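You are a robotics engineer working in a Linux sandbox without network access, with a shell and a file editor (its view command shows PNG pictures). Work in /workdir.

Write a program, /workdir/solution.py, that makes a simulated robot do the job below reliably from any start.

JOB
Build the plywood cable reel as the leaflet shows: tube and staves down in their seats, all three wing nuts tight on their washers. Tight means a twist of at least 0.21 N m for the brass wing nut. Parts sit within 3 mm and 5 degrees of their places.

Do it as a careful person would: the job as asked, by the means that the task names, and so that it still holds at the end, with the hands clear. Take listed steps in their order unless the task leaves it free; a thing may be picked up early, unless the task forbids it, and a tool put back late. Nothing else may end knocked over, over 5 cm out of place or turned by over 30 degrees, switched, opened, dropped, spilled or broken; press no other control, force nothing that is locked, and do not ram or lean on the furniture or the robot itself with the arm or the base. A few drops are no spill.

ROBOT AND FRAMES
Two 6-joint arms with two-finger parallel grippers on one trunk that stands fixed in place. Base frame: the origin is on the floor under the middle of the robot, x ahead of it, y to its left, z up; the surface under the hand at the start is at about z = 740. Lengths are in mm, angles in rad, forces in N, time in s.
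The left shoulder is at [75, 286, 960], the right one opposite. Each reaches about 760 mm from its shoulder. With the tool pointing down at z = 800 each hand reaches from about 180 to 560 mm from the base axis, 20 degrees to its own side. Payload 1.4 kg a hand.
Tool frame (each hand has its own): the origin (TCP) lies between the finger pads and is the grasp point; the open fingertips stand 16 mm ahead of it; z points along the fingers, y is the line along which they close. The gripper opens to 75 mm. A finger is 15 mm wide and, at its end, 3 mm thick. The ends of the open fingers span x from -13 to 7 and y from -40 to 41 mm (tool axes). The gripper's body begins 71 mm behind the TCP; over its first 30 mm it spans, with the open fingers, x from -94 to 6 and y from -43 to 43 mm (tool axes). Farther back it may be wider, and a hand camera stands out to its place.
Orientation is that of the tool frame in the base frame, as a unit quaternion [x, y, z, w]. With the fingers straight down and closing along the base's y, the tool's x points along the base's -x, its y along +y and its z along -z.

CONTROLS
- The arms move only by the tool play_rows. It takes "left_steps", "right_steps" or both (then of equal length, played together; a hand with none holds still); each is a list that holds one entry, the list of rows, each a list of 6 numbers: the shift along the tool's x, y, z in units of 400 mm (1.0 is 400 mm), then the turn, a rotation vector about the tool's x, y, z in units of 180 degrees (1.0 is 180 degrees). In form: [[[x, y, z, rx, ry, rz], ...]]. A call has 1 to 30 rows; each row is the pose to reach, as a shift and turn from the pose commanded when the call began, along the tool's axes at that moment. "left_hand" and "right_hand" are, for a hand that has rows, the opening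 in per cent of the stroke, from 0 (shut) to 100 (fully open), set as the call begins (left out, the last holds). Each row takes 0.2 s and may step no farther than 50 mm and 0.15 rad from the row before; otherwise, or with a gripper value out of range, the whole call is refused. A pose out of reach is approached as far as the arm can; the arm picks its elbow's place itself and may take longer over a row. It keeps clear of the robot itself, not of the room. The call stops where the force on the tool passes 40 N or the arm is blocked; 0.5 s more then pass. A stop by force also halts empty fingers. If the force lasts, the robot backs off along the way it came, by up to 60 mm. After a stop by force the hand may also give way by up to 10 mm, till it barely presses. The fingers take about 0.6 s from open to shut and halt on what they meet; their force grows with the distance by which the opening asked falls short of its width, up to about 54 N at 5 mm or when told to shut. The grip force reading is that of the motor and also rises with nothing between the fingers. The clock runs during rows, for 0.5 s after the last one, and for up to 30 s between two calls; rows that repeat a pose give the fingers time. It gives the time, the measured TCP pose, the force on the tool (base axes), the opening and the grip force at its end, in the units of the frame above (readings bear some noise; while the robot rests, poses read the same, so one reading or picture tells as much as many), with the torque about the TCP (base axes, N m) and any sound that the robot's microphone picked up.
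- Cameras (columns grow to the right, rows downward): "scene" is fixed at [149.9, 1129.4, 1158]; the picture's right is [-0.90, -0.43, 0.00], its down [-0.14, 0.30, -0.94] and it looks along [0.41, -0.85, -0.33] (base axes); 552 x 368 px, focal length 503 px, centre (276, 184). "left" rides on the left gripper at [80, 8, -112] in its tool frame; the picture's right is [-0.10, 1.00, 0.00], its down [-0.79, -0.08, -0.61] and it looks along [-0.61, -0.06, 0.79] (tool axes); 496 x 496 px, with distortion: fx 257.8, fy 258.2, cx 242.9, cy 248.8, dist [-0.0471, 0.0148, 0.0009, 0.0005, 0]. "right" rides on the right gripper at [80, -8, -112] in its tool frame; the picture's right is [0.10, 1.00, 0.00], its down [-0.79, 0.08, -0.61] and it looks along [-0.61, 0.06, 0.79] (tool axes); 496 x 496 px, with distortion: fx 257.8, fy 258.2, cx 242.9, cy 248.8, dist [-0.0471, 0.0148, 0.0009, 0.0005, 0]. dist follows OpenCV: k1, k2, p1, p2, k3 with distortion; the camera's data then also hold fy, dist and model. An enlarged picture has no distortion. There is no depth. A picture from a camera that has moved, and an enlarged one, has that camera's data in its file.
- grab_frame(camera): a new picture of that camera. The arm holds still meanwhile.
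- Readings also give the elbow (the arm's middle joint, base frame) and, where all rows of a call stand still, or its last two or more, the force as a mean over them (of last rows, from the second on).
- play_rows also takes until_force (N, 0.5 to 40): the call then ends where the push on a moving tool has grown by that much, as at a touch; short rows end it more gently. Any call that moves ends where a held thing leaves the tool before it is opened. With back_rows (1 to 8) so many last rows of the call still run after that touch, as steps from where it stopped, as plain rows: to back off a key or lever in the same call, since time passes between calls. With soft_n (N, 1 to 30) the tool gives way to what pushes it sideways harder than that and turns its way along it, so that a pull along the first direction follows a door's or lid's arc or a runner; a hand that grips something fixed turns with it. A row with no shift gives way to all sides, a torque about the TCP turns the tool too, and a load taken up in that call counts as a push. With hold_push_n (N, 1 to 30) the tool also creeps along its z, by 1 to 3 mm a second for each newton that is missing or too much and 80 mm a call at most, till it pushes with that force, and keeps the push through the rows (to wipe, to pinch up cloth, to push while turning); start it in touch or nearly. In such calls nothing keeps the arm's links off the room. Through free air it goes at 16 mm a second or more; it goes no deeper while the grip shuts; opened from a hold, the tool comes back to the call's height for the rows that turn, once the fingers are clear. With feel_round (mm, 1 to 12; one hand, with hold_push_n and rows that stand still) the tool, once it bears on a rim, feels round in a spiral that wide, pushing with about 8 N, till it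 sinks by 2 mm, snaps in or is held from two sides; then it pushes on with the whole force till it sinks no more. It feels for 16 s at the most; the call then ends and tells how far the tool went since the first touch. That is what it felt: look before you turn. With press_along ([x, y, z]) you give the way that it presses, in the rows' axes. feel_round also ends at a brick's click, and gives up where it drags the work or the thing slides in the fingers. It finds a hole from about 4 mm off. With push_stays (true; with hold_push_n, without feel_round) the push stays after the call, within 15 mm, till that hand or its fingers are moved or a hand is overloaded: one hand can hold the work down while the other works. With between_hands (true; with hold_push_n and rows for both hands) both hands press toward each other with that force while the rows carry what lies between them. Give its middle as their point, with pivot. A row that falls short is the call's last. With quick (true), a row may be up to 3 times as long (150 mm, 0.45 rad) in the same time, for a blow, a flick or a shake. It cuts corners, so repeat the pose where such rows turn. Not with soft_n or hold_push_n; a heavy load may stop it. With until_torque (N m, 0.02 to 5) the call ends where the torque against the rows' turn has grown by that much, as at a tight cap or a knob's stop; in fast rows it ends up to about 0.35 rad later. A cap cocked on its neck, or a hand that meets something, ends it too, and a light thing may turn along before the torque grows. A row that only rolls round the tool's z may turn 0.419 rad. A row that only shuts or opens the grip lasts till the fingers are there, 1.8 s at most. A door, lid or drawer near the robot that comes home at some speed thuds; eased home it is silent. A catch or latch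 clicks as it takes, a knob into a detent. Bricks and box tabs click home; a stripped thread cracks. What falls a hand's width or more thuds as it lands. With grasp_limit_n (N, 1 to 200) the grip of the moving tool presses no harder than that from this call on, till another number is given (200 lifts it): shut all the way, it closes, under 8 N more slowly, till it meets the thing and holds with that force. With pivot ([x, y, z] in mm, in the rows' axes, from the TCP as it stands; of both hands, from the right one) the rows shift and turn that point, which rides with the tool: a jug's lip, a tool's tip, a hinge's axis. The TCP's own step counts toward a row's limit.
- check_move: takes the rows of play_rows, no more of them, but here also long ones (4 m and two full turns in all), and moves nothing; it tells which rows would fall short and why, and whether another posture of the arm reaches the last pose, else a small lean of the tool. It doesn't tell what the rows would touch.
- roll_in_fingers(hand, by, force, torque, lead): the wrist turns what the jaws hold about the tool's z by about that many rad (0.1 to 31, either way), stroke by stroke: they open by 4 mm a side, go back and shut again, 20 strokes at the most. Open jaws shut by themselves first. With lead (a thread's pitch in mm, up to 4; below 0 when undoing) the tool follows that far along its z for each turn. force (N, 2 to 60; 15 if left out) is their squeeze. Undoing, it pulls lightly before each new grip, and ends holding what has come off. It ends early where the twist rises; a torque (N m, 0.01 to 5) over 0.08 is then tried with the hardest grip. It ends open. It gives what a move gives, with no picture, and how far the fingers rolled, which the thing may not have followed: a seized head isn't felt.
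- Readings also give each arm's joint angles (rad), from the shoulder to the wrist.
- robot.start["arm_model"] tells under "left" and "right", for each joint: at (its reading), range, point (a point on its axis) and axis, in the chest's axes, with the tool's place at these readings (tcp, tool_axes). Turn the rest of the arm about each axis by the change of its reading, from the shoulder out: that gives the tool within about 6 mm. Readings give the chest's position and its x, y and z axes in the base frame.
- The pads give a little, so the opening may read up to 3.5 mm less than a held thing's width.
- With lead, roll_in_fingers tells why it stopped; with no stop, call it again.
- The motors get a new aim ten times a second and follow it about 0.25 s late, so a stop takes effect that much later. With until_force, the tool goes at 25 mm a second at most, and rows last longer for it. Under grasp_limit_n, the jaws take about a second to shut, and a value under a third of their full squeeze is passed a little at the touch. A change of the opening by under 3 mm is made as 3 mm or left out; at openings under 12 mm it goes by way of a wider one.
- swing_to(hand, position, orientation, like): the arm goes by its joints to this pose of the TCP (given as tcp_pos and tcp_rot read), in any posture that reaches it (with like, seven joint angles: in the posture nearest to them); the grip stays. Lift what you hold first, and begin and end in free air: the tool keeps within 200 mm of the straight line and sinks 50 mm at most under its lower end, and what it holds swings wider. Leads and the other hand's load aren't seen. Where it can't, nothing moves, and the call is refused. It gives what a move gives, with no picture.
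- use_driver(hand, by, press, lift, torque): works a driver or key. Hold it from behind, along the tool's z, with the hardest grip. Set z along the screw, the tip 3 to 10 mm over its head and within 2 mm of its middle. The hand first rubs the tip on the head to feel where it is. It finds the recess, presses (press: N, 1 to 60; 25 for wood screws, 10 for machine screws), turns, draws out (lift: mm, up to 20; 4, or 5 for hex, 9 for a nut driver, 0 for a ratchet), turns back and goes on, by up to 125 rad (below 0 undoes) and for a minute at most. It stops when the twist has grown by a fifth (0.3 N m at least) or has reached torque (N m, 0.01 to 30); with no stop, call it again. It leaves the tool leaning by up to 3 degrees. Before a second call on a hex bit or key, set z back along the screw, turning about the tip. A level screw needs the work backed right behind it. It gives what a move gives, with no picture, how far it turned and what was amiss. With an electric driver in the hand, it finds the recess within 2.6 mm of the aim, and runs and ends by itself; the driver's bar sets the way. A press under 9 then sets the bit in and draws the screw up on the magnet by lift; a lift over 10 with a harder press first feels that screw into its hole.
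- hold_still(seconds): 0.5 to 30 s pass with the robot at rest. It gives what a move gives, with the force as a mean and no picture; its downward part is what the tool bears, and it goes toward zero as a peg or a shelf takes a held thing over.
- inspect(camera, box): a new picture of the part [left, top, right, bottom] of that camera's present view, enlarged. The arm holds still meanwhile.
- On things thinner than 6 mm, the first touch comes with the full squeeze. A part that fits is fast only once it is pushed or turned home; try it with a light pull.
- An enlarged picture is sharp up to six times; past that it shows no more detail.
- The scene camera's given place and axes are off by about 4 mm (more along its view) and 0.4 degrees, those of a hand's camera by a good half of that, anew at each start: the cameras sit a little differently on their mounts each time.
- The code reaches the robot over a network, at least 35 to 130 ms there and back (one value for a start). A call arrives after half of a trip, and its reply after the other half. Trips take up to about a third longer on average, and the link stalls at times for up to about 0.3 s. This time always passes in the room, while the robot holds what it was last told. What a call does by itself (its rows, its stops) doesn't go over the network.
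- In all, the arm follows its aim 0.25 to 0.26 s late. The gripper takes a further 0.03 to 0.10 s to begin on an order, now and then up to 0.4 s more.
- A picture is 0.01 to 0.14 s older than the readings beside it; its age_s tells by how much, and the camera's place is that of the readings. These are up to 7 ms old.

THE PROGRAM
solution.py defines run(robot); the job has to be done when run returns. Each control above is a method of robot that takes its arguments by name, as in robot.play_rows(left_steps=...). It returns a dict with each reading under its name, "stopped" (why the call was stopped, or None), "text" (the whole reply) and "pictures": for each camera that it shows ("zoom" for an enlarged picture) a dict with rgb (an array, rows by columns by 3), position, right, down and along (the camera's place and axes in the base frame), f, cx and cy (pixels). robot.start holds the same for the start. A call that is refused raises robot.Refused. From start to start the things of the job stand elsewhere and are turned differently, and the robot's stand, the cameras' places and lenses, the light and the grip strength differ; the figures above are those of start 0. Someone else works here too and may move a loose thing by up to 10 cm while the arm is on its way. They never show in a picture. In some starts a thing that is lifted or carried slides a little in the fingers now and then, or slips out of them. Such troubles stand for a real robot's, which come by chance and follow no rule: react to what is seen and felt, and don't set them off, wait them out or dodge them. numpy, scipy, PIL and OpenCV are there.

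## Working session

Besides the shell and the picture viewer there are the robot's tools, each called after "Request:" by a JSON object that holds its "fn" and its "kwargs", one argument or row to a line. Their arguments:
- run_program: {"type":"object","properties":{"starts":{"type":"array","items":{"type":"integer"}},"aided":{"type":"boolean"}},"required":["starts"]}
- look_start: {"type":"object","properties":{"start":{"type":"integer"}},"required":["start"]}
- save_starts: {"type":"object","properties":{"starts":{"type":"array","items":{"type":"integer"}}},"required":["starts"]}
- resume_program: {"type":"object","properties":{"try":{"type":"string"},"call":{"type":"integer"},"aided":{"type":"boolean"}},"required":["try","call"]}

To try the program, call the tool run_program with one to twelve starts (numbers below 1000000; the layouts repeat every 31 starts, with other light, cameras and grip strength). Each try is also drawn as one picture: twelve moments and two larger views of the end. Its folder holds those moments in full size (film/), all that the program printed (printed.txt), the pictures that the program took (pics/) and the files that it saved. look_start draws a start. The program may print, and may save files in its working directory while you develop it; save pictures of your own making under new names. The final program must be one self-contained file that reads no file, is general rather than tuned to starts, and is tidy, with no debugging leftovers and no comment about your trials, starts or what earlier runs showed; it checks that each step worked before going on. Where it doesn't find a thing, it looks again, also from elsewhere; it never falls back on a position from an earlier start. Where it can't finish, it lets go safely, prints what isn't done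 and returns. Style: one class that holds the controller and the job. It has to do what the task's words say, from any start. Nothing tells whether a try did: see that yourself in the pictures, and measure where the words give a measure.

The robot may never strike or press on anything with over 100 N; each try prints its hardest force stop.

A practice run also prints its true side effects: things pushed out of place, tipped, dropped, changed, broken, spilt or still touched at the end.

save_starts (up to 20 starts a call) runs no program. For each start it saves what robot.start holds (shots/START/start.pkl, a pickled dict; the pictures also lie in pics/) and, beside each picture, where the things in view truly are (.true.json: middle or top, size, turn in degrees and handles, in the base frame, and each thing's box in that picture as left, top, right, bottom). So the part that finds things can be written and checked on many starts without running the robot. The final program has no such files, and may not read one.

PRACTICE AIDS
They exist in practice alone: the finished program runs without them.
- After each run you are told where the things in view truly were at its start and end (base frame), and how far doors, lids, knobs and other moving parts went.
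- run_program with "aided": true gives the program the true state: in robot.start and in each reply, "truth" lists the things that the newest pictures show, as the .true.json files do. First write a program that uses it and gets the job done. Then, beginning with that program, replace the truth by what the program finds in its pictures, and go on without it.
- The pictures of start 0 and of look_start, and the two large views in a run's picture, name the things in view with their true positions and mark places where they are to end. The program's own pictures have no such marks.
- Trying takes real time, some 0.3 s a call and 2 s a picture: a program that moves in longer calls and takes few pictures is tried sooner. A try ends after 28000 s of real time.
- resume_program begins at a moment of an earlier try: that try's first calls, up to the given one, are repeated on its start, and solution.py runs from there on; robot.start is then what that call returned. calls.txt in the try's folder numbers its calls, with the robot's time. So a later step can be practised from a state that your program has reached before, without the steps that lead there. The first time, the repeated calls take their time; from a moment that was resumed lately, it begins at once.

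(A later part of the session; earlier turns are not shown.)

```bash
cd /workdir; cat src/h_handle.py
```

```text
    # ------------------------------------------------------------ handling

    def touch_down(self, hand, goal, allowed, via=()):
        """Lowers the tool onto a pose at which it, or what it holds, meets a surface."""
        self.glide(hand, [*via, self.poised(hand, goal)])
        self.settle(hand, goal, allowed, tries=5)
        self.lower(hand, (self.pose(hand) - goal)[2, 3] + 7)

    def withdraw(self, hand):
        """Leaves a tight place by the way that led into it."""
        arm = self.arms[hand]
        way, arm.way_out = arm.way_out, []
        if way and joint_slack(self.solve(hand, np.array(way))).min() > -0.02:
            self.glide(hand, way, free=False)
        elif way:
            self.lower(hand, min(-5, (self.pose(hand) - way[-1])[2, 3]))

    def grasp(self, hand, name, grasp):
        """Shuts the jaws on a thing. Gives False, without touching it, where it turns out to lie otherwise than planned."""
        arm, thing, planned = self.arms[hand], self.things[name], self.lying(name)
        self.travel(hand, self.approach(name, planned, grasp.pose)[0], grasp.opening)
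        if self.look(hand, [name])[name] is False:
            thing.lost = True
            raise Trouble(f"the {name} is not where it was")
        change = untwist(invert(planned @ grasp.pose) @ self.lying(name) @ grasp.pose)
        if norm(change[:3]) > 12 or norm(change[3:]) > 0.2:
            return False
        hover, near, goal = self.approach(name, self.lying(name), grasp.pose)
        arm.way_out, arm.clear = [near, hover], grasp.opening
        if thing.kind == "top":
            self.glide(hand, [near])
            self.look(hand, [name])
            near, goal = self.approach(name, self.pose(name), grasp.pose)[1:]
            self.glide(hand, [goal], step=4)
            self.settle(hand, goal, (1.5, 1.5, 0.04, 0.04), FINGERTIP * UP)
        elif grasp.floor:
            for via in ([near], [], []):
                self.touch_down(hand, goal, (1.2, None, 0.02, 0.04), via)
                self.look(hand, [name])
                goal = self.lying(name) @ grasp.pose
                if grasp.width is None or abs(spot(invert(self.pose(hand)) @ goal, FINGERTIP * UP)[0]) < 2.3:
                    break
                self.note_step(name, "regrasp", spot(invert(self.pose(hand)) @ goal, FINGERTIP * UP))
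        else:
            self.glide(hand, [near, goal])
            self.settle(hand, goal, (1.5, 4, 0.03, 0.04), tries=4)
            self.look(hand, [name])
        self.set_jaws(hand, grasp.shut, NUT_GRIP if thing.kind == "nut" else FULL_GRIP)
        thing.grasp, thing.hand, thing.taken_at = grasp, hand, self.pose(hand)
        if not self.grips_well(hand, grasp):
            self.set_jaws(hand, grasp.opening)
            raise Trouble(f"the jaws missed the {name}")
        return True

    def holds(self, hand, grasp):
        """Whether anything keeps the jaws from where they were sent."""
        return abs(self.arms[hand].opening - grasp.shut) > (3.0 if grasp.shut else 1.0)

    def grips_well(self, hand, grasp):
        return self.holds(hand, grasp) and (grasp.width is None or abs(self.arms[hand].opening - grasp.width) < 5.5)

    def pick(self, move, name):
        hand, grasp, thing = move.hand, move.grasp, self.things[name]
        thing.failed.append(move.index)
        if self.grasp(hand, name, grasp):
            self.reparent(name, hand)
            self.arms[hand].held = name
            if grasp.width is None:
                self.nodes[name].pose = invert(grasp.pose)
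            self.loosen(name, self.finger_spread(name, 1.5 if thing.kind == "top" else 0.5, 1.2, 0.025, 0.04))
            self.withdraw(hand)
            self.check_hold(hand)
        thing.failed.pop()

    def check_hold(self, hand):
        """Makes sure that the hand still has its thing, and sees how it sits in the fingers."""
        name = self.arms[hand].held
        grasp = self.things[name].grasp
        if not self.holds(hand, grasp):
            raise Trouble(f"the {name} has left the fingers")
        if not self.grips_well(hand, grasp):
            raise Trouble(f"the {name} has shifted in the fingers")
        if grasp.width is not None and self.look(hand, [name])[name] is False:
            self.loosen(name, 6 * self.slack(name))
            if self.look(hand, [name])[name] is False:
                print(f"the {name} doesn't look right in the fingers")

    def let_go(self, hand, parent=None):
        """Opens the jaws on a thing that is borne by something else now, and withdraws."""
        arm = self.arms[hand]
        name, grasp = arm.held, invert(self.nodes[arm.held].pose)
        self.reparent(name, parent)
        arm.held = None
        arm.way_out = self.approach(name, self.pose(name), grasp)[1::-1]
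        self.release(hand, self.things[name].grasp.opening)
        self.withdraw(hand)

    def put(self, move, name):
        """Sets the held thing down on a free spot."""
        hand, thing = move.hand, self.things[name]
        self.travel(hand, self.approach(name, move.place, invert(self.nodes[name].pose))[0])
        self.check_hold(hand)
        hover, near, goal = self.approach(name, move.place, invert(self.nodes[name].pose))
        self.arms[hand].way_out = [near, hover]
        self.touch_down(hand, goal, (3, None, 0.025, 0.06), [near])
        result = shift(*(self.pose(name) - move.place)[:2, 3]) @ move.result
        self.let_go(hand)
        self.anchor(name, None, result, self.room_spread(name, result, 2, 0.7, 0.01, 2 / thing.shape.radius))
        thing.lost = thing.grasp.width is None

    def put_back(self, hand):
        """Returns the held thing to where it was picked up."""
        arm = self.arms[hand]
        thing = self.things[arm.held]
        hover, near, goal = (shift(z=height) @ thing.taken_at for height in (HOVER, 0.4 * HOVER, 0))
        self.travel(hand, hover)
        arm.way_out = [near, hover]
        self.touch_down(hand, goal, (3, None, 0.05, 0.1), [near])
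        self.let_go(hand)
        thing.lost = True

    def search(self, near):
        """Pictures a place from more and more sides, and then the whole table. Yields the pictures and how far they reach."""
        offsets = {hand: near[:2] - self.nodes[hand + " base"].pose[:2, 3] for hand in SIDE if not self.arms[hand].held}
        hands = sorted(offsets, key=lambda hand: norm(offsets[hand]))
        views = [self.shoot(hand) for hand in SIDE if hand not in hands]
        for hand, side in [(hands[0], 0.2), (hands[0], -0.2), (hands[-1], 0.0)]:
            distance, heading = norm(offsets[hand]), np.arctan2(offsets[hand][1], offsets[hand][0]) + side
            radius = np.clip(distance - 110, 240, 440)
            tool = pointing(polar(radius, heading, 25), heading, (radius - 240) / 450, 2 * side)
            self.travel(hand, self.nodes[hand + " base"].pose @ tool, 75)
            views.append(self.shoot(hand))
            if side <= 0:
                yield views, 140
        for hand in SIDE:
            self.park(hand)
        yield views + self.survey_pictures(), np.inf

    def locate(self, name, hidden=()):
        """Searches for a thing that is not where it was. Some other things may be left out of account."""
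        near = self.centre(name)
        self.things[name].lost = True
        for views, reach in self.search(near):
            for other in hidden:
                self.things[other].lost = True
            found = self.find(views, name, self.stances(name, True), near[:2], reach, 0.65 if reach < np.inf else 0.55)
            for other in hidden:
                self.things[other].lost = False
            if found:
                return
        raise Trouble(f"the {name} is nowhere to be seen")

    def locate_reel(self):
        """Searches for the reel by the flange that shows, and keeps all that is mounted on it in place."""
        shape, before, cover = self.shapes["reel"], self.pose("reel"), self.pose(self.cover())
        self.register("flange", cover, np.ones(6))
        try:
            self.locate("flange", [name for name in self.others(None) if self.rides(name, "reel")])
        finally:
            del self.things["flange"]
        poses = self.pose("flange") @ turn("z", THIRDS) @ invert(cover) @ before
        pose = standing(shape, poses[(poses[:, :2, 0] @ before[:2, 0]).argmax()], shape.rests[0], TABLE)
        self.anchor("reel", None, pose, self.room_spread("reel", pose, 2, 0.5, 0.002, 0.02))
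        self.things["reel"].lost = False
        self.stationed = norm((pose - before)[:2, 3]) < 20

    def rides(self, name, carrier):
        return name == carrier or name in self.nodes and self.rides(self.nodes[name].parent, carrier)

    def recover(self):
        """After trouble: notes what has left the fingers, and gets the hands out of tight places."""
        for hand, arm in self.arms.items():
            if arm.held and not self.holds(hand, self.things[arm.held].grasp):
                name, arm.held = arm.held, None
                self.reparent(name, None)
                self.things[name].lost = True
            try:
                if arm.way_out and not arm.held:
                    self.release(hand, arm.clear)
                self.withdraw(hand)
            except Trouble as trouble:
                print(trouble)

    def bring(self, name, to_seat=True):
        """Brings a part to its seat, or just out of the reel's way, by as many picks and puts as that takes."""
        thing, troubles, balks, aside = self.things[name], 0, 0, False
        for _ in range(30):
            sought = thing.lost
            try:
                if balks > 1 and self.nodes[name].parent in SIDE:
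                    balks = 0
                    self.put_back(thing.hand)
                if to_seat and not self.stationed and self.nodes[name].parent not in SIDE:
                    self.station_reel()
                if thing.lost:
                    self.locate(name)
                if thing.checked or aside:
                    return
                if thing.seat is not None:
                    (self.tighten if thing.kind == "nut" else self.check_seat)(thing.hand, name)
                    continue
                move = self.next_move(name, self.seats(name) if to_seat else None)
                if self.nodes[name].parent != move.hand:
                    self.pick(move, name)
                elif move.last and to_seat:
                    self.mount(move, name)
                else:
                    self.put(move, name)
                    aside = move.last
            except Trouble as trouble:
                print(trouble)
                troubles += 5 if sought and thing.lost else 1
                self.recover()
                if self.nodes[name].parent in SIDE:
                    thing.balks.append(thing.hand)
                    balks += 1
                if troubles > 8:
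                    break
        raise Trouble(f"the {name} could not be brought to its place")

    # ------------------------------------------------------------ mounting

    def cover(self):
        """The flange that shows from above."""
        return "reel" if self.things["top"].seat is None else "top"

    def sight(self, hand, name, guide, seat, whole=False, aside=False):
        """Observes the held part together with what it is to go onto; aside, from the scene camera too."""
        shape = self.things[name].shape
        foot = shape.outline[shape.outline[:, 2] < shape.low[2] + 25]
        points = np.vstack([carry(self.pose(name), foot), carry(self.pose(guide) @ seat, foot)])
        if whole:
            points = np.vstack([points, carry(self.pose("reel"), self.shapes["reel"].outline)])
        names = [other for other in self.others(name) if self.nodes[other].parent == "reel"
                 and (whole or self.things[other].kind in ("rod", "hub", "top"))]
        names = [self.cover()] + [other for other in names if other != self.cover()] + [name]
        seen = self.look(hand, names, points)
        if seen[name] is False:
            self.check_hold(hand)
        if aside and seen[self.cover()] is not False:
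            self.look("scene", names, points)
        return seen

    def aim(self, hand, name, guide, seat, miss):
        """Poises the held part over the point where it meets its guide. Gives the point of the tool that it leads with."""
        seating, shape = SEATINGS[self.things[name].kind], self.things[name].shape
        level, tilt, yaw = seating.aim
        for count in range(3):
            self.sight(hand, name, guide, seat, aside=count < 2)
            goal = self.pose(guide) @ seat @ shift(*miss[:2], seating.guide) @ turn("z", miss[2]) @ invert(self.nodes[name].pose)
            focus = spot(self.nodes[name].pose, np.r_[shape.centre[:2], shape.low[2]])
            loose = 1 + 0.25 * count
            if not self.settle(hand, goal, (level * loose, None, tilt * loose, yaw * loose), focus, 5):
                break
        return focus

    def height_over(self, name, guide, seat):
        shape = self.things[name].shape
        return (spot(self.pose(name), shape.centre) - spot(self.pose(guide) @ seat, shape.centre))[2]

    def mount(self, move, name):
        """Puts the held part into its seat and lets go of it; a nut is started on its thread."""
        hand, thing, arm = move.hand, self.things[name], self.arms[move.hand]
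        seating, guide = SEATINGS[thing.kind], "reel"
        if thing.kind in ("washer", "nut"):
            guide = min((f"rod {k}" for k in range(3)), key=lambda rod: norm((self.pose(rod) - move.place)[:2, 3]))
        seat = invert(self.pose(guide)) @ move.place

        def entry():
            return [pose @ invert(self.nodes[name].pose) for pose in self.entry(name, self.pose(guide) @ seat)]

        self.travel(hand, entry()[0])
        self.check_hold(hand)
        if self.sight(hand, name, guide, seat, whole=True)[self.cover()] is False:
            self.locate_reel()
            raise Trouble("the reel was not where it had been")
        arm.way_out = entry()[1::-1]
        meeting = self.pose(guide) @ seat @ shift(z=seating.guide) @ invert(self.nodes[name].pose)
        self.glide(hand, [entry()[1], self.poised(hand, meeting)])
        for attempt in range(5):
            focus = self.aim(hand, name, guide, seat, self.rng.normal(size=3) * [0.7, 0.7, 0.008] * (attempt > 1))
            self.lower(hand, self.height_over(name, guide, seat) - seating.guide + (6 if thing.kind == "nut" else 11), focus)
            sunk = seating.guide - self.height_over(name, guide, seat)
            if sunk < 4.5 and thing.kind != "nut":
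                self.loosen(name, self.finger_spread(name, 0.3, 0.1, 0.01, 0.02))
                self.sight(hand, name, guide, seat, aside=True)
                self.note_step(name, "touched", sunk)
                sunk = seating.guide - self.height_over(name, guide, seat)
            self.note_step(name, "lowered", sunk)
            if sunk > 2.5 if thing.kind != "nut" else sunk > 1 and self.start_thread(hand, name, guide, focus):
                break
            self.lower(hand, -POISE - max(0, sunk), focus)
        else:
            raise Trouble(f"the {name} doesn't go in")
        if thing.kind != "nut":
            self.glide(hand, [entry()[-1]], step=3, free=False, press=3 + 9.81 * thing.shape.mass, focus=focus)
            self.note_step(name, "pressed", self.height_over(name, guide, seat))
        thing.seat = invert(self.pose("reel")) @ self.pose(guide) @ seat
        if thing.kind == "nut":
            self.reparent(name, guide)
            arm.held = None
        else:
            self.let_go(hand, "reel")

    def check_seat(self, hand, name):
        """Looks whether a part is down in its seat; if not, it counts as loose again."""
        thing = self.things[name]
        self.anchor(name, "reel", thing.seat, self.room_spread(name, thing.seat, 0.8, 1.5, 0.012, 0.012))
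        doubt = self.room_spread(name, self.pose(name), 3, 4, 0.05, 0.04)
        frame = "reel" if name == "top" else self.cover()
        seen = False
        for points in (carry(self.pose(frame), self.things[frame].shape.outline), None):
            view = self.shoot(hand, self.surroundings(name) if points is None else points)
            for other in self.others(name):
                if other == frame or self.things[other].kind in ("rod", "hub") and self.nodes[other].parent == "reel":
                    self.observe(view, other, self.slack(other))
            seen = self.observe(view, name, doubt) or seen
        moves = carry(self.nodes[name].pose, thing.shape.outline) - carry(thing.seat, thing.shape.outline)
        self.note_step(name, "seated", seen, untwist(invert(thing.seat) @ self.nodes[name].pose) * [1, 1, 1, 57, 57, 57], moves[:, 2].max())
        if not seen or moves[:, 2].max() > 2.5 or norm(moves.mean(0)) > 2.8:
            self.reparent(name, None)
            thing.seat, thing.lost = None, not seen
            raise Trouble(f"the {name} is not down in its seat")
        thing.checked = True

    def note_step(self, *what):
        pass
```

```bash
cd /workdir; cat src/e_look.py
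```

```text
    # ------------------------------------------------------------ looking

    def shoot(self, camera, points=None):
        """Takes a picture; with points of the room, an enlarged one of just these."""
        if points is None:
            picture = self.robot.grab_frame(camera=camera)["pictures"][camera]
        else:
            lens = self.lenses[camera]
            pixels = np.clip(project(lens, carry(invert(self.pose(camera + " camera")), points)), 0, lens.size)
            low, high = pixels.min(0) - 12, pixels.max(0) + 12
            half = lens.size / 2 * np.clip(((high - low) / lens.size).max(), 1 / 5, 1)
            middle = np.clip((low + high) / 2, half, lens.size - half)
            frame = [int(x) for x in (*(middle - half), *(middle + half))]
            picture = self.robot.inspect(camera=camera, box=frame)["pictures"]["zoom"]
        view = make_view(camera, picture)
        if camera in SIDE:
            arm, stated = self.arms[camera], invert(self.arms[camera].base) @ stated_pose(picture)
            arm.pictures += 1
            arm.mount = arm.mount @ twist(untwist(invert(arm_frames(arm.q)[6] @ arm.mount) @ stated) / arm.pictures)
            self.note_joints(camera, arm_joints(stated @ invert(arm.mount)))
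        view.joints = {hand: (arm.q, arm.way.copy()) for hand, arm in self.arms.items()}
        self.orient(view)
        view.hidden = self.robot_mask(view)
        if points is None:
            self.whites[camera] = self.table_colour(view)
        view.white = self.whites[camera]
        return view

    def orient(self, view):
        view.pose, slope = self.linearised(view.camera + " camera")
        view.up, view.spread = view.pose[2, :3], slope @ self.covariance @ slope.T

    def revisit(self, views):
        """Yields earlier pictures, each with the estimate set to the posture in which it was taken."""
        present = {hand: (arm.q, arm.way) for hand, arm in self.arms.items()}

        def assume(joints):
            for hand, (q, way) in joints.items():
                self.set_joints(hand, q)
                self.arms[hand].way = way.copy()

        try:
            for view in views:
                assume(view.joints)
                self.orient(view)
                yield view
        finally:
            assume(present)

    def robot_mask(self, view):
        mask = np.zeros(view.size[::-1], np.uint8)
        for hand, arm in self.arms.items():
            tool = invert(view.pose) @ self.pose(hand)
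            for piece in gripper_pieces(arm.opening):
                corners = carry(tool, piece)
                if corners[:, 2].max() > 10:
                    cv2.fillConvexPoly(mask, cv2.convexHull(np.clip(project(view, corners), -3e4, 3e4).astype(np.int32)), 1)
            if hand != view.camera:
                balls = self.arm_balls(hand, arm.q[None], arm.opening)[0]
                balls = balls[balls[:, 3] > 8.9]
                for place, radius in zip(carry(invert(view.pose), balls[:, :3]), balls[:, 3]):
                    if place[2] > radius:
                        cv2.circle(mask, project(view, place).astype(int).tolist(), int(radius * view.f / place[2]), 1, -1)
        grow = 2 * int(np.clip(view.f / (90 if view.camera in SIDE else 500), 3, 16)) + 1
        return cv2.dilate(mask, np.ones((grow, grow), np.uint8)) > 0

    def table_colour(self, view):
        """The colour of the bare table, which the camera's cast and brightness are judged by."""
        x, y = np.meshgrid(np.arange(320, 760, 10.0), np.arange(-450, 700, 10.0))
        row, column, shown = pixel_at(view, project(view, carry(invert(view.pose), np.c_[x.ravel(), y.ravel(), np.full(x.size, TABLE)])))
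        if shown.sum() < 50:
            return self.whites.get(view.camera, np.median(view.smooth, axis=(0, 1)))
        colours = view.smooth[row[shown], column[shown]]
        grey = colours[np.ptp(colours, axis=1) < 0.3 * colours.max(1)]
        return np.median(grey if len(grey) > 30 else colours, axis=0)

    def visible_edges(self, view, name, shape, pose):
        """The edges of the shape, at a pose in the camera's frame, that nothing known hides."""
        edges = shape.edges[facing(shape.edges, invert(pose)[:3, 3]) & distinct(view, shape.edges, pose)]
        edges = edges[pixel_at(view, project(view, carry(pose, edges[:, 0])))[2]]
        blockers = [(shape, pose)] + [(self.things[other].shape, invert(view.pose) @ self.pose(other))
                                      for other in self.others(name)]
        for blocker, where in blockers:
            starts = carry(invert(where) @ pose, edges[:, 0] + 0.25 * (edges[:, 2] + edges[:, 3]))
            edges = edges[unblocked(starts, invert(where)[:3, 3], blocker)]
        return edges

    def measure(self, view, name, shape, pose, spread):
        """Fits the shape near a pose in the camera's frame. Gives None where too little of it is in sight."""
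        edges = self.visible_edges(view, name, shape, pose)
        if len(edges) < 12:
            return None
        scale = view.f / norm(spot(pose, shape.centre))
        lever = np.c_[np.ones((1, 3)), np.full((1, 3), shape.radius * 0.7)]
        about = adjoint(shift(*-shape.centre))
        doubt = np.sqrt(np.linalg.eigvalsh(lever.T * (about @ spread @ about.T) * lever).max())
        estimate = np.zeros(6)
        if doubt * scale > 2.5 and doubt > 0.7:
            sample = shape.edges if np.trace(spread[3:, 3:]) > 0.2 ** 2 else edges
            sample = sample[self.rng.permutation(len(sample))[:260]]
            estimate = anneal(lambda twists, tolerance: match(view, shape, sample, pose @ twist(twists), tolerance)[0],
                              shape, spread, max(0.5, 1.5 / scale), self.rng)[0]
            edges = self.visible_edges(view, name, shape, pose @ twist(estimate))
            if len(edges) < 12:
                return SimpleNamespace(quality=0.0, surprise=0.0, count=0, edges=edges, good=np.zeros(len(edges), bool), pose=pose)
        estimate, information, good = fit_edges(view, shape, edges, pose, spread, estimate, np.clip(2 * doubt * scale, 3, 7))
        fitted = pose @ twist(estimate)
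        quality = good.mean() * np.clip(0.3 + 1.4 * colour_share(view, shape, fitted, edges), 0, 1)
        return SimpleNamespace(pose=fitted, twist=estimate, information=information, edges=edges, good=good,
                               count=good.sum(), quality=quality, surprise=estimate @ np.linalg.solve(spread, estimate))

    def observe(self, view, name, slack=None):
        """Corrects the estimate by what the picture shows of a thing, allowing for the covariance slack if need be.

        Gives True where the thing is seen, False where it should be and is not, None where it is hidden.
        """
        shape, frame = self.things[name].shape, view.camera + " camera"
        self.orient(view)
        pose, slope = self.relative(name, frame)
        spread = slope @ self.covariance @ slope.T + np.diag(PICTURE_NOISE ** 2)
        fit, extra = self.measure(view, name, shape, pose, spread), 0.0
        if fit is None:
            return None
        if slack is not None and (fit.quality < 0.8 or fit.surprise > 20) and not sliver(view, fit):
            wider = self.measure(view, name, shape, pose, spread + slack)
            if wider and (wider.quality > fit.quality + 0.08 or fit.surprise > 30):
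                fit, extra = wider, slack
        self.note_fit(view, name, fit)
        if fit.quality < 0.5 or fit.surprise > 45:
            return None if len(fit.edges) < 30 else False
        self.loosen(name, extra)
        known = np.linalg.solve(spread + extra, fit.twist)
        measured = fit.pose @ twist(np.linalg.solve(fit.information + 0.02 * np.linalg.inv(spread + extra), known))
        self.absorb(name, frame, measured, fit.information)
        return True

    def slack(self, name):
        """How far a thing may have gone from its estimate unnoticed: in the fingers, in its seat, or lying loose."""
        thing, pose = self.things[name], self.pose(name)
        if self.nodes[name].parent in SIDE:
            return self.finger_spread(name, 3, 1, 0.04, 0.12)
        if thing.kind == "rod":
            return None
        if thing.seat is not None:
            return self.room_spread(name, pose, 0.6, 0.5, 0.005, 0.8 if thing.kind == "nut" else 0.01)
        if thing.kind == "nut":
            return self.room_spread(name, pose, 5, 1, 0.12, 0.4)
        featureless = thing.shape.period == 0 and looks_round(thing.shape, pose)
        return self.room_spread(name, pose, 5, 0.3, 0.004, 0.002 if featureless else 8 / thing.shape.radius)

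    def surroundings(self, name):
        outline = carry(self.pose(name), self.things[name].shape.outline)
        return np.vstack([outline + step for step in 12 * np.r_[np.eye(3), -np.eye(3)]])

    def look(self, camera, names, points=None):
        """Observes things in a picture of some points, by default of the first thing. Gives what was seen of each."""
        view = self.shoot(camera, self.surroundings(names[0]) if points is None else points)
        return {name: self.observe(view, name, self.slack(name) if camera in SIDE else None) for name in names}

    def note_fit(self, view, name, fit):
        pass

    def room_spread(self, name, pose, level, height, tilt, yaw):
        """The covariance of a thing at a pose whose centre may be off by these deviations in the room's axes."""
        shape = self.shapes[kind_of(name)]
        A = adjoint(invert(pose) @ shift(*spot(pose, shape.centre)))
        return A @ np.diag(np.square([level, level, height, tilt, tilt, yaw])) @ A.T

    def finger_spread(self, name, slide, across, cant, pivot):
        """The covariance of a held thing that may have moved along and across the pads, and turned between them."""
        pose, shape = self.nodes[name].pose, self.things[name].shape
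        small = shape.radius < 30
        A = adjoint(invert(pose) @ shift(*spot(pose, shape.centre) * small))
        return A @ np.diag(np.square([slide, across, slide, cant, pivot * (1 + small), cant])) @ A.T

    def register(self, name, pose, spread, parent=None):
        kind = kind_of(name)
        thing = self.things.setdefault(name, SimpleNamespace(kind=kind, shape=self.shapes[kind], failed=[], balks=[]))
        thing.lost, thing.seat, thing.checked = False, None, False
        self.anchor(name, parent, pose, spread)

    # ------------------------------------------------------------ finding things

    def others(self, name):
        return [other for other, thing in self.things.items() if other != name and not thing.lost]

    def explained(self, view, name, floor):
        """The pixels that other known things cover, as far as they stand out over a floor."""
        mask = np.zeros(view.size[::-1], np.uint8)
        for other in self.others(name):
            shape = self.things[other].shape
            if shape.colour is not None:
                for part in shape.parts:
                    places = carry(self.pose(other), part)
                    corners = carry(invert(view.pose), places)
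                    if corners[:, 2].min() > 10 and (floor < TABLE + 50 or places[:, 2].max() > floor + 5):
                        cv2.fillConvexPoly(mask, cv2.convexHull(np.rint(project(view, corners)).astype(np.int32)), 1)
        return cv2.dilate(mask, np.ones((5, 5), np.uint8)) > 0

    def overlaps(self, name, pose):
        """Whether a thing at a pose would lie inside another, or be the same as one of its kind."""
        inside = carry(pose, self.shapes[kind_of(name)].inside)
        return any(np.mean(self.things[other].shape.distance(carry(invert(self.pose(other)), inside)) < 0.5) > 0.25
                   or kind_of(other) == kind_of(name) and norm(self.centre(other) - inside.mean(0)) < 13
                   for other in self.others(name))

    def vote(self, views, name, points, colour, doubt, floor=TABLE):
        """The share of the pictures that show a colour at points of the room; one where they are covered counts as doubt."""
        votes, voters = np.zeros(points.size // 3, np.float32), np.full(points.size // 3, 0.3, np.float32)
        for view in views:
            row, column, shown = pixel_at(view, project(view, carry(invert(view.pose), points.reshape(-1, 3))))
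            covered = self.explained(view, name, floor)[row, column]
            votes += shown * ~covered * colour_maps(view)[colour, row, column]
            voters += shown * np.where(covered, doubt, 1.0)
        return (votes / voters).reshape(points.shape[:-1])

    def likely_places(self, views, name, rest, floor, near=None, reach=np.inf):
        """Poses on a level surface at which the pictures agree on the colour and outline of a thing, best first."""
        shape = self.shapes[kind_of(name)]
        xs, ys = MAP_AXES
        if near is not None:
            xs, ys = (axis[np.abs(axis - middle) < reach + shape.radius] for axis, middle in zip((xs, ys), near))
        if min(len(xs), len(ys)) < 3:
            return []
        grid = np.stack(np.meshgrid(xs, ys, indexing="ij"), -1)
        inside, around = (carry(rest, points) for points in (shape.inside, shape.around))
        heights = np.unique(np.round(inside[:, 2] / 30), return_inverse=True)[1]
        levels = np.array([inside[heights == i, 2].mean() for i in range(heights.max() + 1)])
        around = around[np.abs(around[:, 2, None] - levels).min(1) < 6]
        points = np.array([np.dstack([grid, np.full(grid.shape[:2], floor + level)]) for level in levels])
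        layers, size = self.vote(views, name, points, shape.colour, 0.3, floor) ** 1.5, int(shape.radius / 4) + 6
        yaws = np.arange(0, 2 * PI, PI / 12) if shape.radius > 30 and not looks_round(shape, rest) else np.zeros(1)
        scores = np.zeros((len(yaws),) + grid.shape[:2])
        for i, yaw in enumerate(yaws):
            kernels = np.zeros((len(levels), 2 * size + 1, 2 * size + 1), np.float32)
            for points, weight in ((inside, 1.0), (around, -0.6)):
                cells = np.rint(carry(turn("z", yaw), points)[:, :2] / 4).astype(int) + size
                np.add.at(kernels, (np.abs(points[:, 2, None] - levels).argmin(1), *cells.T), weight / max(1, len(points)))
            scores[i] = sum(cv2.filter2D(a, -1, k, borderType=cv2.BORDER_REPLICATE) for a, k in zip(layers, kernels))
        best = ndimage.gaussian_filter(scores.max(0), 0.7)
        peaks = np.argwhere((best == ndimage.maximum_filter(best, max(5, int(shape.radius / 10)))) & (best > 0.03))
        if not len(peaks):
            return []
        peaks = peaks[np.argsort(-best[tuple(peaks.T)])[:40]]
        poses = np.array([shift(*grid[i, j], floor) @ turn("z", yaws[scores[:, i, j].argmax()]) @ rest for i, j in peaks])
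        fits, shares = np.array([match(view, shape, shape.edges[::3], invert(view.pose) @ poses, 2 + shape.radius / 20)
                                 for view in views]).transpose(1, 0, 2)
        merits = best[tuple(peaks.T)] * ((fits * shares).sum(0) / (shares.sum(0) + 0.5)) ** 2
        return [pose for pose in poses[np.argsort(-merits)] if not self.overlaps(name, pose)]

    def best_views(self, views, name, pose, count):
        """The pictures that show most of a thing at a pose."""
        shape = self.shapes[kind_of(name)]
        merits = []
        for view in views:
            seen = invert(view.pose) @ pose
            share = len(self.visible_edges(view, name, shape, seen)) / max(1, facing(shape.edges, invert(seen)[:3, 3]).sum())
            steep = 0.4 + abs(unit(view.pose[:3, 3] - pose[:3, 3])[2])
            merits.append(share ** 2 * steep * view.f / norm(spot(seen, shape.centre)) * (share > 0.25))
        return [views[i] for i in np.argsort(merits)[::-1][:count] if merits[i] > 0.1 * max(merits)]

    def try_place(self, views, name, pose, level, height, tilt):
        """Fits a thing of unknown turn near a pose to the pictures that show it best. Gives the quality and the pose."""
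        shape = self.shapes[kind_of(name)]
        views = self.best_views(views, name, pose, 3)
        round_about = looks_round(shape, pose)
        yaw = 0.002 if round_about else 0.3 if shape.radius > 30 else 1.8
        sample = shape.edges[self.rng.permutation(len(shape.edges))[:300]]
        best = 0.0, pose

        def spread(view, pose, *deviations):
            A = adjoint(invert(pose) @ view.pose)
            return self.room_spread(name, pose, *deviations) + A @ view.spread @ A.T

        for first in views[:2]:
            seen = invert(first.pose) @ pose
            finest = max(0.5, 1.5 * norm(seen[:3, 3]) / first.f)

            def score(twists, tolerance):
                value, share = match(first, shape, sample, seen @ twist(twists), tolerance)
                return value * np.minimum(1, 3 * share)

            seen = seen @ twist(anneal(score, shape, spread(first, pose, level, height, tilt, yaw), finest, self.rng, 300)[0])
            if round_about and shape.period:
                turned = seen @ turn("z", np.arange(0, shape.period, 0.025))
                seen = turned[match(first, shape, shape.edges, turned, 1.5 * finest)[0].argmax()]
            found, qualities = first.pose @ seen, []
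            for view in sorted(views, key=lambda view: view is not first):
                fit = self.measure(view, name, shape, invert(view.pose) @ found,
                                   spread(view, found, 2.5, max(1.5, height / 2), max(0.015, tilt / 3), 0.04))
                qualities.append(fit.quality if fit else 0.0)
                if view is first and fit:
                    found = view.pose @ fit.pose
            best = max(best, (float(np.mean(qualities) + np.median(qualities)) / 2, found), key=lambda result: result[0])
            if best[0] > 0.75:
                break
        return best

    def floor_under(self, name, place):
        """The height of the known surface next below a place."""
        heights = np.arange(TABLE, place[2] + 4, 0.5)
        points = np.c_[np.tile(place[:2], (len(heights), 1)), heights]
        solid = np.zeros(len(heights), bool)
        for other in self.others(name):
            if self.things[other].kind in ("board", "reel", "top", "hub") or other == "ribs" and kind_of(name) == "washer":
                solid |= self.things[other].shape.distance(carry(invert(self.pose(other)), points)) < 0.3
        return heights[solid].max(initial=TABLE)

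    def find(self, views, name, stances, near=None, reach=np.inf, least=0.55):
        """Searches the pictures for a thing in each of some stances (rest, height of the floor, looseness of its tilt)."""
        shape = self.shapes[kind_of(name)]
        best = SimpleNamespace(quality=0.0)
        for rest, floor, tilt in stances:
            height = 1.0 + min(60 * tilt, shape.radius / 8)
            for guess in self.likely_places(views, name, rest, floor, near, reach)[:4]:
                quality, pose = self.try_place(views, name, guess, 4 + shape.radius / 15, height, tilt)
                if quality > best.quality + 0.04 and not self.overlaps(name, pose):
                    best = SimpleNamespace(quality=quality, pose=pose, rest=rest, floor=floor, tilt=tilt, height=height)
                if best.quality > 0.75:
                    break
            if best.quality > 0.8:
                break
        self.note_find(name, best)
        if best.quality < least:
            return False
        if shape.radius < 30 and "board" in self.things:
            best.floor = self.floor_under(name, np.r_[spot(best.pose, shape.centre)[:2], best.floor + 3])
        pose = best.pose if best.tilt > 0.05 else standing(shape, best.pose, best.rest, best.floor)
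        self.register(name, pose, self.room_spread(name, pose, 12, best.height / 2, best.tilt, 0.08))
        for view in self.revisit(self.best_views(views, name, pose, 9)):
            self.observe(view, name)
        for view in self.revisit(views):
            self.orient(view)
        return True

    def note_find(self, name, best):
        pass

    def map_table(self, views):
        """Notes where the table is, and where the top flange's rest may stand on it."""
        cells = np.stack(np.meshgrid(*MAP_AXES, [TABLE], indexing="ij"), -1)[:, :, 0]
        under = {name: thing.shape.distance(carry(invert(self.pose(name)), cells + (self.centre(name)[2] - TABLE) * UP))
                 for name, thing in self.things.items() if not thing.lost}
        table = (self.vote(views, None, cells, BARE, 0.0) > 0.45) | (np.min(list(under.values()), 0) < 14)
        wood = np.minimum(*(self.vote(views, None, cells + height * UP, WOOD, 0.1) for height in (15, 24))) > 0.4
        wood = ndimage.binary_opening(wood & (under["top"] < 130), iterations=1) | (norm((cells - self.centre("top"))[..., :2]) < 120)
        table = ndimage.binary_opening(ndimage.binary_fill_holes(ndimage.binary_closing(table | wood, iterations=3)), iterations=4)
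        self.inland = ndimage.distance_transform_edt(np.pad(table, 1))[1:-1, 1:-1] * MAP_STEP
        self.off_rest, self.off_back = (
            (ndimage.distance_transform_edt(~area) - ndimage.distance_transform_edt(area)) * MAP_STEP
            for area in (wood, ~table & (cells[..., 0] > 620) & (np.abs(cells[..., 1] - 150) < 600)))

    def place_board(self):
        """The washers lie in a row on ribs, on the far half of their board."""
        places = np.array([self.centre(name) for name in self.others(None) if kind_of(name) == "washer"])
        middle = (places.max(0) + places.min(0)) / 2
        row = places[places[:, 1].argmax()] - places[places[:, 1].argmin()]
        pose = shift(*middle[:2], TABLE) @ turn("z", np.arctan2(-row[0], row[1])) @ shift(-35)
        self.register("board", pose, self.room_spread("board", pose, 1, 0.5, 0.002, 0.01))
        self.register("ribs", EYE, np.full(6, 1e-3), "board")
```

```bash
cd /workdir; cat src/g_plan.py
```

```text
    # ------------------------------------------------------------ planning

    def arm_balls(self, hand, q, opening, as_read=False):
        """Balls (x, y, z, radius) that cover the arm for each of many joint readings: truly, or as the robot has it."""
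        base = self.arms[hand].base if as_read else self.nodes[hand + " base"].pose
        frames = [base @ frame for frame in arm_frames(q if as_read else self.true_joints(hand, q))]
        gripper = gripper_balls(hand, round(opening))
        places = [carry(frames[6], gripper[:, :3])] + [spot(frames[i], np.array(at))[:, None] for i, at, _ in ARM_BALLS]
        radii = np.r_[gripper[:, 3], [radius for _, _, radius in ARM_BALLS]]
        return np.dstack([np.concatenate(places, 1), np.tile(radii, (len(q), 1))])

    def gaps(self, hand, q, opening, ignore=(), held=None, both_arms=False):
        """The least gap between the arm and each obstacle (rows), for each of many joint readings (columns)."""
        tools = self.nodes[hand + " base"].pose @ arm_frames(self.true_joints(hand, q))[6]
        balls = self.arm_balls(hand, q, opening)
        places, radii = balls[..., :3], balls[..., 3]
        radii = radii + 0.04 * np.clip(norm(places - spot(tools, FINGERTIP * UP)[:, None]) - 15, 0, 300)
        outer = np.r_[np.ones(balls.shape[1] - len(ARM_BALLS)), [link > 2 for link, _, _ in ARM_BALLS]] > 0
        guarded = self.arm_balls(hand, q, opening, as_read=True)[:, outer]
        gaps = [(norm(np.maximum(guarded[..., [0, 2]] - GUARD_CORNER, 0)) - guarded[..., 3]).min(1),
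                (places[..., 0] - radii - PLATFORM_FRONT)[:, outer].min(1),
                (norm(np.maximum(np.abs(places[..., :2]) - TRUNK_CORNER, 0)) - radii).min(1)]
        if held is not None:
            outline = self.things[held].shape.outline
            points = carry(tools @ self.nodes[held].pose, outline[::len(outline) // 150 + 1])
            places, radii = np.concatenate([places, points], 1), np.c_[radii, np.zeros(points.shape[:2])]
            gaps.append(points[..., 0].min(1) - PLATFORM_FRONT)
        cells, heights = map_cells(places), places[..., 2] - TABLE
        rest = np.maximum(self.off_rest[cells], heights - REST_HEIGHT * ("top" not in ignore))
        fields = [heights, rest, self.off_back[cells] + 10]
        names = [name for name in self.others(held) if not {name, self.nodes[name].parent} & {hand, *ignore}]
        bounds = np.array([np.r_[self.centre(name), self.things[name].shape.radius] for name in names]).reshape(-1, 4)
        if both_arms:
            other, arm = OTHER[hand], self.arms[OTHER[hand]]
            balls = self.arm_balls(other, arm.q[None], arm.opening)[0]
            bounds = np.vstack([bounds, balls[-len(ARM_BALLS) - 1:] + [0, 0, 0, 10],
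                                np.r_[spot(self.pose(other), np.array([-30, 0, -45])), 92]])
        rough = cdist(bounds[:, :3], places.reshape(-1, 3)).reshape(-1, *radii.shape) - radii
        nearest = rough.min(2) - bounds[:, 3:]
        for i, name in enumerate(names):
            if nearest[i].min() < 45:
                near, field = rough[i] < bounds[i, 3] + 45, np.full(radii.shape, 45.0)
                field[near] = self.things[name].shape.distance(carry(invert(self.pose(name)), places[near])) - radii[near]
                nearest[i] = field.min(1)
        return np.vstack([gaps, [(field - radii).min(1) for field in fields], nearest])

    def route(self, hand, goal, opening):
        """Rows of joint readings that lead through free air to the goal."""
        arm = self.arms[hand]
        ends = np.array([arm.q, goal])

        def room(q):
            return self.gaps(hand, q, opening, held=arm.held, both_arms=True).min(0)

        def length(a, b):
            return norm((a - b) * JOINT_LEVERS)

        least = np.minimum(0.6 * room(ends), room(ends) - 1.5)

        def lack(q):
            return np.minimum(gap, (least + 0.12 * length(q[:, None], ends)).min(1)) - room(q)

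        lifts = np.array([[0, -1, 0, 1, 0, 0], [0, -1, 1, 0, 0, 0], [0, -1, 0.5, 0.5, 0, 0], [0, -0.5, -0.5, 1, 0, 0]])
        detours = (np.array([0.1, 0.22, 0.4, 0.7])[:, None, None] * lifts).reshape(-1, 6)
        rises = arm_joints(shift(z=[40, 80, 130, 180])[:, None] @ arm_frames(ends)[6]).reshape(-1, 6)
        vias = usual = np.vstack([rises, *(np.linspace(*ends, 4)[:, None] + detours)])
        for gap in TRANSIT_GAP * np.array([1, 0.85, 0.7, 0.5, 0.3]):
            vias = np.clip(vias[np.isfinite(vias).all(1)], LOWEST + 0.06, HIGHEST - 0.06)
            nodes = np.vstack([ends, vias[lack(vias) <= 0]])
            costs, checked = length(nodes[:, None], nodes) + 30, set()
            while True:
                distances, before = dijkstra(costs, indices=0, return_predecessors=True)
                if np.isinf(distances[1]) or len(checked) > 300:
                    break
                chain = [1]
                while chain[0]:
                    chain.insert(0, before[chain[0]])
                legs = [leg for leg in zip(chain, chain[1:]) if leg not in checked]
                if not legs:
                    return self.paced(nodes[chain])
                for a, b in legs:
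                    checked.add((a, b))
                    steps = np.linspace(nodes[a], nodes[b], int(length(nodes[a], nodes[b]) / 14) + 4)[1:-1]
                    lacks = lack(steps)
                    if lacks.max() > 0:
                        worst, scaled = steps[lacks.argmax()] * JOINT_LEVERS, nodes * JOINT_LEVERS
                        costs[segment_distance(worst, scaled[:, None], scaled) < 4 + 1.5 * lacks.max()] = np.inf
                        costs[:, [node for node in (a, b) if node > 1]] += 15
                        break
            jolts = twist(self.rng.normal(size=(50, 2, 6)) * [45, 45, 45, 0.15, 0.15, 0.15] * self.rng.random((50, 2, 1)) * 2)
            vias = np.vstack([usual, usual + self.rng.normal(size=usual.shape) * [0.3, 0.2, 0.2, 0.3, 0.3, 0.3],
                              *arm_joints(shift(z=40) @ arm_frames(ends)[6] @ jolts)])
        raise Trouble(f"no free way for the {hand} arm")

    def lying(self, name):
        """The pose by which a loose thing is grasped; a nut counts as lying squarely on what bears it."""
        pose, shape = self.pose(name), self.things[name].shape
        if kind_of(name) != "nut":
            return pose
        return standing(shape, pose, nearest_rest(shape, pose), self.floor_under(name, self.centre(name)))

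    def approach(self, name, pose, grasp):
        """Poses of the tool on the way to a grasp of the thing at a pose."""
        tool = pose @ grasp
        back = pose[..., :3, 2] if self.things[name].kind == "top" else unit(UP - tool[..., :3, 2])
        return [shift(*(back * distance).T) @ tool for distance in (HOVER, 0.4 * HOVER, 0)]

    def entry(self, name, seat):
        """The poses through which a part goes into its seat."""
        steps = SEATINGS[self.things[name].kind].entry
        return [seat @ shift(out, 0, up) for out, up in steps]

    def path_cost(self, hand, tools, opening, ignore=()):
        """What it costs to pass through each of many series of tool poses: near obstacles or near the joints' ends."""
        q = self.solve(hand, tools)
        slack = joint_slack(q).min(1)
        costs, fine = np.full(len(tools), np.inf), slack > 0.035
        if fine.any():
            gaps = self.gaps(hand, q[fine].reshape(-1, 6), opening, ignore).reshape(-1, fine.sum(), tools.shape[1]).min(2)
            crowding = 3 * (np.clip(1 - gaps / 10, 0, 2) ** 2).sum(0)
            costs[fine] = np.where(gaps.min(0) > -1.2, crowding + strain(q[fine]).max(1), np.inf)
        return costs

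    def room_at(self, places, name):
        """How far level places are from the table's edges, the rest, the way kept for the reel and other things."""
        cells = map_cells(places)
        rooms = [self.inland[cells], self.off_rest[cells]]
        for other in self.others(name):
            if self.nodes[other].parent is None:
                outline = carry(self.pose(other), self.things[other].shape.outline)[:, :2]
                planes = ConvexHull(outline).equations
                rooms.append((places[..., :2] @ planes[:, :2].T + planes[:, 2]).max(-1))
        if self.kept is not None:
            rooms.append(segment_distance(places[..., :2], *self.kept) - SWEEP)
        return np.min(rooms, 0)

    def spots(self, name):
        """Where a thing may be set down: the poses as released, the poses it then comes to, and their costs."""
        thing = self.things[name]
        shape, yaws = thing.shape, turn("z", HEADINGS[::2] + self.rng.uniform(0, PI / 6))
        rests = shape.rests[:1]
        if thing.kind == "nut" and nearest_rest(shape, self.pose(name)) is not rests[0]:
            rests = rests + [nearest_rest(shape, self.pose(name))]
        attitudes = np.vstack([yaws @ rest for rest in rests])
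        places = np.c_[self.rng.uniform((250, -480), (580, 520), (900, 2)), np.full(900, TABLE)]
        room = self.room_at(places, name) - norm(carry(rests[0], shape.outline)[:, :2]).max()
        if shape.radius < 30:
            station = self.centre("reel")[:2] if self.kept is None else self.kept[1]
            room = np.minimum(room, norm(places[:, :2] - station) - 200)
        fees = 3 * np.clip(1 - room / 70, 0, 1) + norm(places - self.centre(name)) / 300
        chosen = []
        for i in np.argsort(fees):
            if room[i] > 14 and len(chosen) < 45 and all(norm(places[i] - places[j]) > 45 for j in chosen):
                chosen.append(i)
        gets = (shift(*places[chosen].T)[:, None] @ attitudes).reshape(-1, 4, 4)
        puts, fees = shift(z={"washer": RIB, "nut": 4}.get(thing.kind, 0)) @ gets, np.repeat(fees[chosen], len(attitudes))
        if thing.kind == "nut" and self.things["top"].seat is not None:
            places = polar(100.0, (THIRDS[:, None] + [0.6, 1.05, 1.5]).ravel())
            upright = self.pose("top") @ (shift(*places.T)[:, None] @ turn("z", HEADINGS)).reshape(-1, 4, 4)
            for tilt in (0.0, 0.2, 0.32, 0.45):
                tilted = upright @ shift(7) @ turn("y", tilt) @ shift(-7)
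                puts, gets = np.vstack([puts, tilted]), np.vstack([gets, upright])
                fees = np.r_[fees, np.full(len(upright), 8 * tilt)]
        return puts, gets, fees

    def plan(self, name, seats):
        """The first move of the cheapest chain of picks and puts that brings a thing to one of the seats.

        Without seats, any free spot will do. Gives the hand, the grasp, the pose to bring it to, and whether that ends it.
        """
        thing, holder = self.things[name], self.nodes[name].parent
        grasps, hands = list(thing.shape.grasps), list(SIDE)
        if holder in SIDE:
            pose = shift(*thing.grasp.floor * 2 * thing.grasp.up) @ invert(self.nodes[name].pose)
            grasps.append(SimpleNamespace(**{**vars(thing.grasp), "pose": pose}))
        puts, gets, fees = self.spots(name)
        staging = 0 if seats is None else len(puts)
        if seats is None:
            reach = np.min([norm((puts - self.nodes[hand + " base"].pose)[:, :2, 3]) for hand in SIDE], 0)
            fees = fees + np.maximum(reach - 440, 0) / 20
        else:
            puts, fees = np.vstack([puts, seats]), np.r_[fees, np.zeros(len(seats))]
        gets = np.vstack([self.lying(name)[None], gets[:staging]])
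        poses, ups, floors, finals, costs = (np.array([getattr(grasp, key) for grasp in grasps])
                                             for key in ("pose", "up", "floor", "final", "cost"))
        rough = np.array([grasp.width is None for grasp in grasps])
        get_costs, put_costs = (np.array([self.reach_cost(hand, nodes[:, None] @ poses) for hand in hands])
                                for nodes in (gets, puts))
        if thing.kind == "nut" and seats is not None:
            put_costs[:, staging:] += [self.reach_cost(hand, self.stroke(seats)[-1][:, None] @ poses) for hand in hands]
        get_costs[:, floors & (gets[:, 2, :3] @ ups.T < 0.97)] = np.inf
        put_costs[:, rough & (puts[:, 2, :3] @ ups.T < 0.99)] = np.inf
        if seats is not None:
            put_costs[:, staging:, ~finals] = np.inf
        balks = np.array([8.0 * thing.balks.count(hand) for hand in hands])[:, None, None] * (np.arange(len(puts)) >= staging)[:, None]
        np.add.at(costs, thing.failed, 4.0)
        get_checked, put_checked = np.zeros(get_costs.shape, bool), np.zeros(put_costs.shape, bool)
        if holder in SIDE:
            get_costs[:, 0], get_costs[..., -1], get_checked[:, 0] = np.inf, np.inf, True
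            get_costs[hands.index(holder), 0, -1] = 0

        openings = np.array([grasp.opening for grasp in grasps])

        def check(table, checked, totals, places, first_seat):
            """Puts the full cost in the place of the quick guess, for the moves that lie on the cheapest chains."""
            totals = np.where(checked, np.inf, totals).ravel()
            picks = np.argpartition(totals, 50)[:50]
            h, node, g = np.unravel_index(picks[np.isfinite(totals[picks])], table.shape)
            sorts = np.c_[h, openings[g], node >= first_seat]
            for side, opening, seated in np.unique(sorts, axis=0):
                batch = (sorts == [side, opening, seated]).all(1)
                table[h[batch], node[batch], g[batch]] = self.move_cost(
                    hands[int(side)], name, places[node[batch]], poses[g[batch]], opening, seated)
            checked[h, node, g] = True

        for _ in range(250):
            values = fees + np.where(np.arange(len(puts)) < staging, np.inf, 0.0)
            reached = np.r_[0, np.full(staging, np.inf)]
            for _ in range(4):
                onward = put_costs + balks + values[:, None]
                totals = get_costs + costs + onward.min(1)[:, None]
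                values[:staging] = fees[:staging] + totals[:, 1:].min((0, 2)) + REGRASP_COST
                holding = ((reached[:, None] + get_costs).min(1) + costs)[:, None]
                reached[1:] = fees[:staging] + (holding + put_costs[:, :staging]).min((0, 2)) + REGRASP_COST
            if np.isinf(totals[:, 0].min()):
                break
            chain, node = [], 0
            while not chain or chain[-1][3] < staging and len(chain) < 5:
                h, g = np.unravel_index(totals[:, node].argmin(), totals[:, node].shape)
                chain.append((h, g, node, onward[h, :, g].argmin()))
                node = chain[-1][3] + 1
            if all(get_checked[h, node, g] and put_checked[h, target, g] for h, g, node, target in chain):
                h, g, _, target = chain[0]
                self.chain = [(hands[h], g, round(totals[h, node, g], 1), puts[target][:3, 3].round()) for h, g, node, target in chain]
                return SimpleNamespace(hand=hands[h], grasp=grasps[g], index=g, place=puts[target], last=target >= staging,
                                       result=gets[target + 1] if target < staging else puts[target], cost=totals[h, 0, g])
            check(get_costs, get_checked, reached[:, None] + totals, gets, np.inf)
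            check(put_costs, put_checked, holding + onward, puts, np.inf if seats is None else staging)
        return None

    def next_move(self, name, seats):
        """Plans a thing's next move. Both ends of a tube or stave are alike, so one that lies may be taken by either."""
        thing, node = self.things[name], self.nodes[name]
        moves = [(self.plan(name, seats), node.pose)]
        if thing.kind in ("tube", "stave") and node.parent is None and abs(node.pose[2, 2]) < 0.7:
            node.pose = node.pose @ shift(z=thing.shape.high[2]) @ turn("x", PI)
            moves.append((self.plan(name, seats), node.pose))
        move, pose = min(moves, key=lambda pair: pair[0].cost if pair[0] else np.inf)
        if len(moves) > 1:
            self.anchor(name, None, pose, self.room_spread(name, pose, 2, 1.5, 0.03, 0.03))
        if move is None:
            thing.lost = node.parent not in SIDE
            raise Trouble(f"no way to move the {name}")
        return move

    def reach_cost(self, hand, tools):
        """A quick guess of what it costs to hold the tool at each of many poses."""
        true = arm_joints(invert(self.nodes[hand + " base"].pose) @ tools)
        q = true - self.arms[hand].errors[0]
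        return np.where(joint_slack(q) > 0.02, strain(q), np.inf)

    def move_cost(self, hand, name, pose, grasps, opening, seated):
        """What it costs to come to a thing at a pose, or to its seat, with each of some grasps and to leave it again."""
        entry = self.entry(name, pose) if seated else [pose]
        tools = np.stack([step @ grasps for step in entry[:-1]] + self.approach(name, entry[-1], grasps), 1)
        costs = self.path_cost(hand, tools, opening, [name]) + self.own_cost(name, grasps, opening)
        if seated:
            costs += (np.maximum(norm((pose - self.nodes[hand + " base"].pose)[:, :2, 3]) - 480, 0) / 40) ** 2
        if seated and self.things[name].kind in ("tube", "stave"):
            costs += 40 * np.maximum(np.arccos(-tools[:, -1, 2, 2].clip(-1, 1)) - 0.5, 0) ** 2
        if self.things[name].kind == "washer":
            costs += self.path_cost(hand, tools[:, -1:], 22, [name])
        if seated and self.things[name].kind == "nut":
            costs += self.path_cost(hand, np.stack([step @ grasps for step in self.stroke(pose)], 1), opening, [name])
        return costs

    def own_cost(self, name, grasps, opening):
        """Infinite where the open gripper would touch the thing that it is to grasp."""
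        balls = gripper_balls("left", round(opening))
        gaps = self.things[name].shape.distance(carry(grasps, balls[:, :3])) - balls[:, 3]
        return np.where(gaps.min(1) > -1.2, 0.0, np.inf)

    def stroke(self, seat):
        """The poses of a nut during its first half turn onto the thread."""
        return [seat @ shift(z=8) @ turn("z", -angle) for angle in np.linspace(0, PI, 6)]
```

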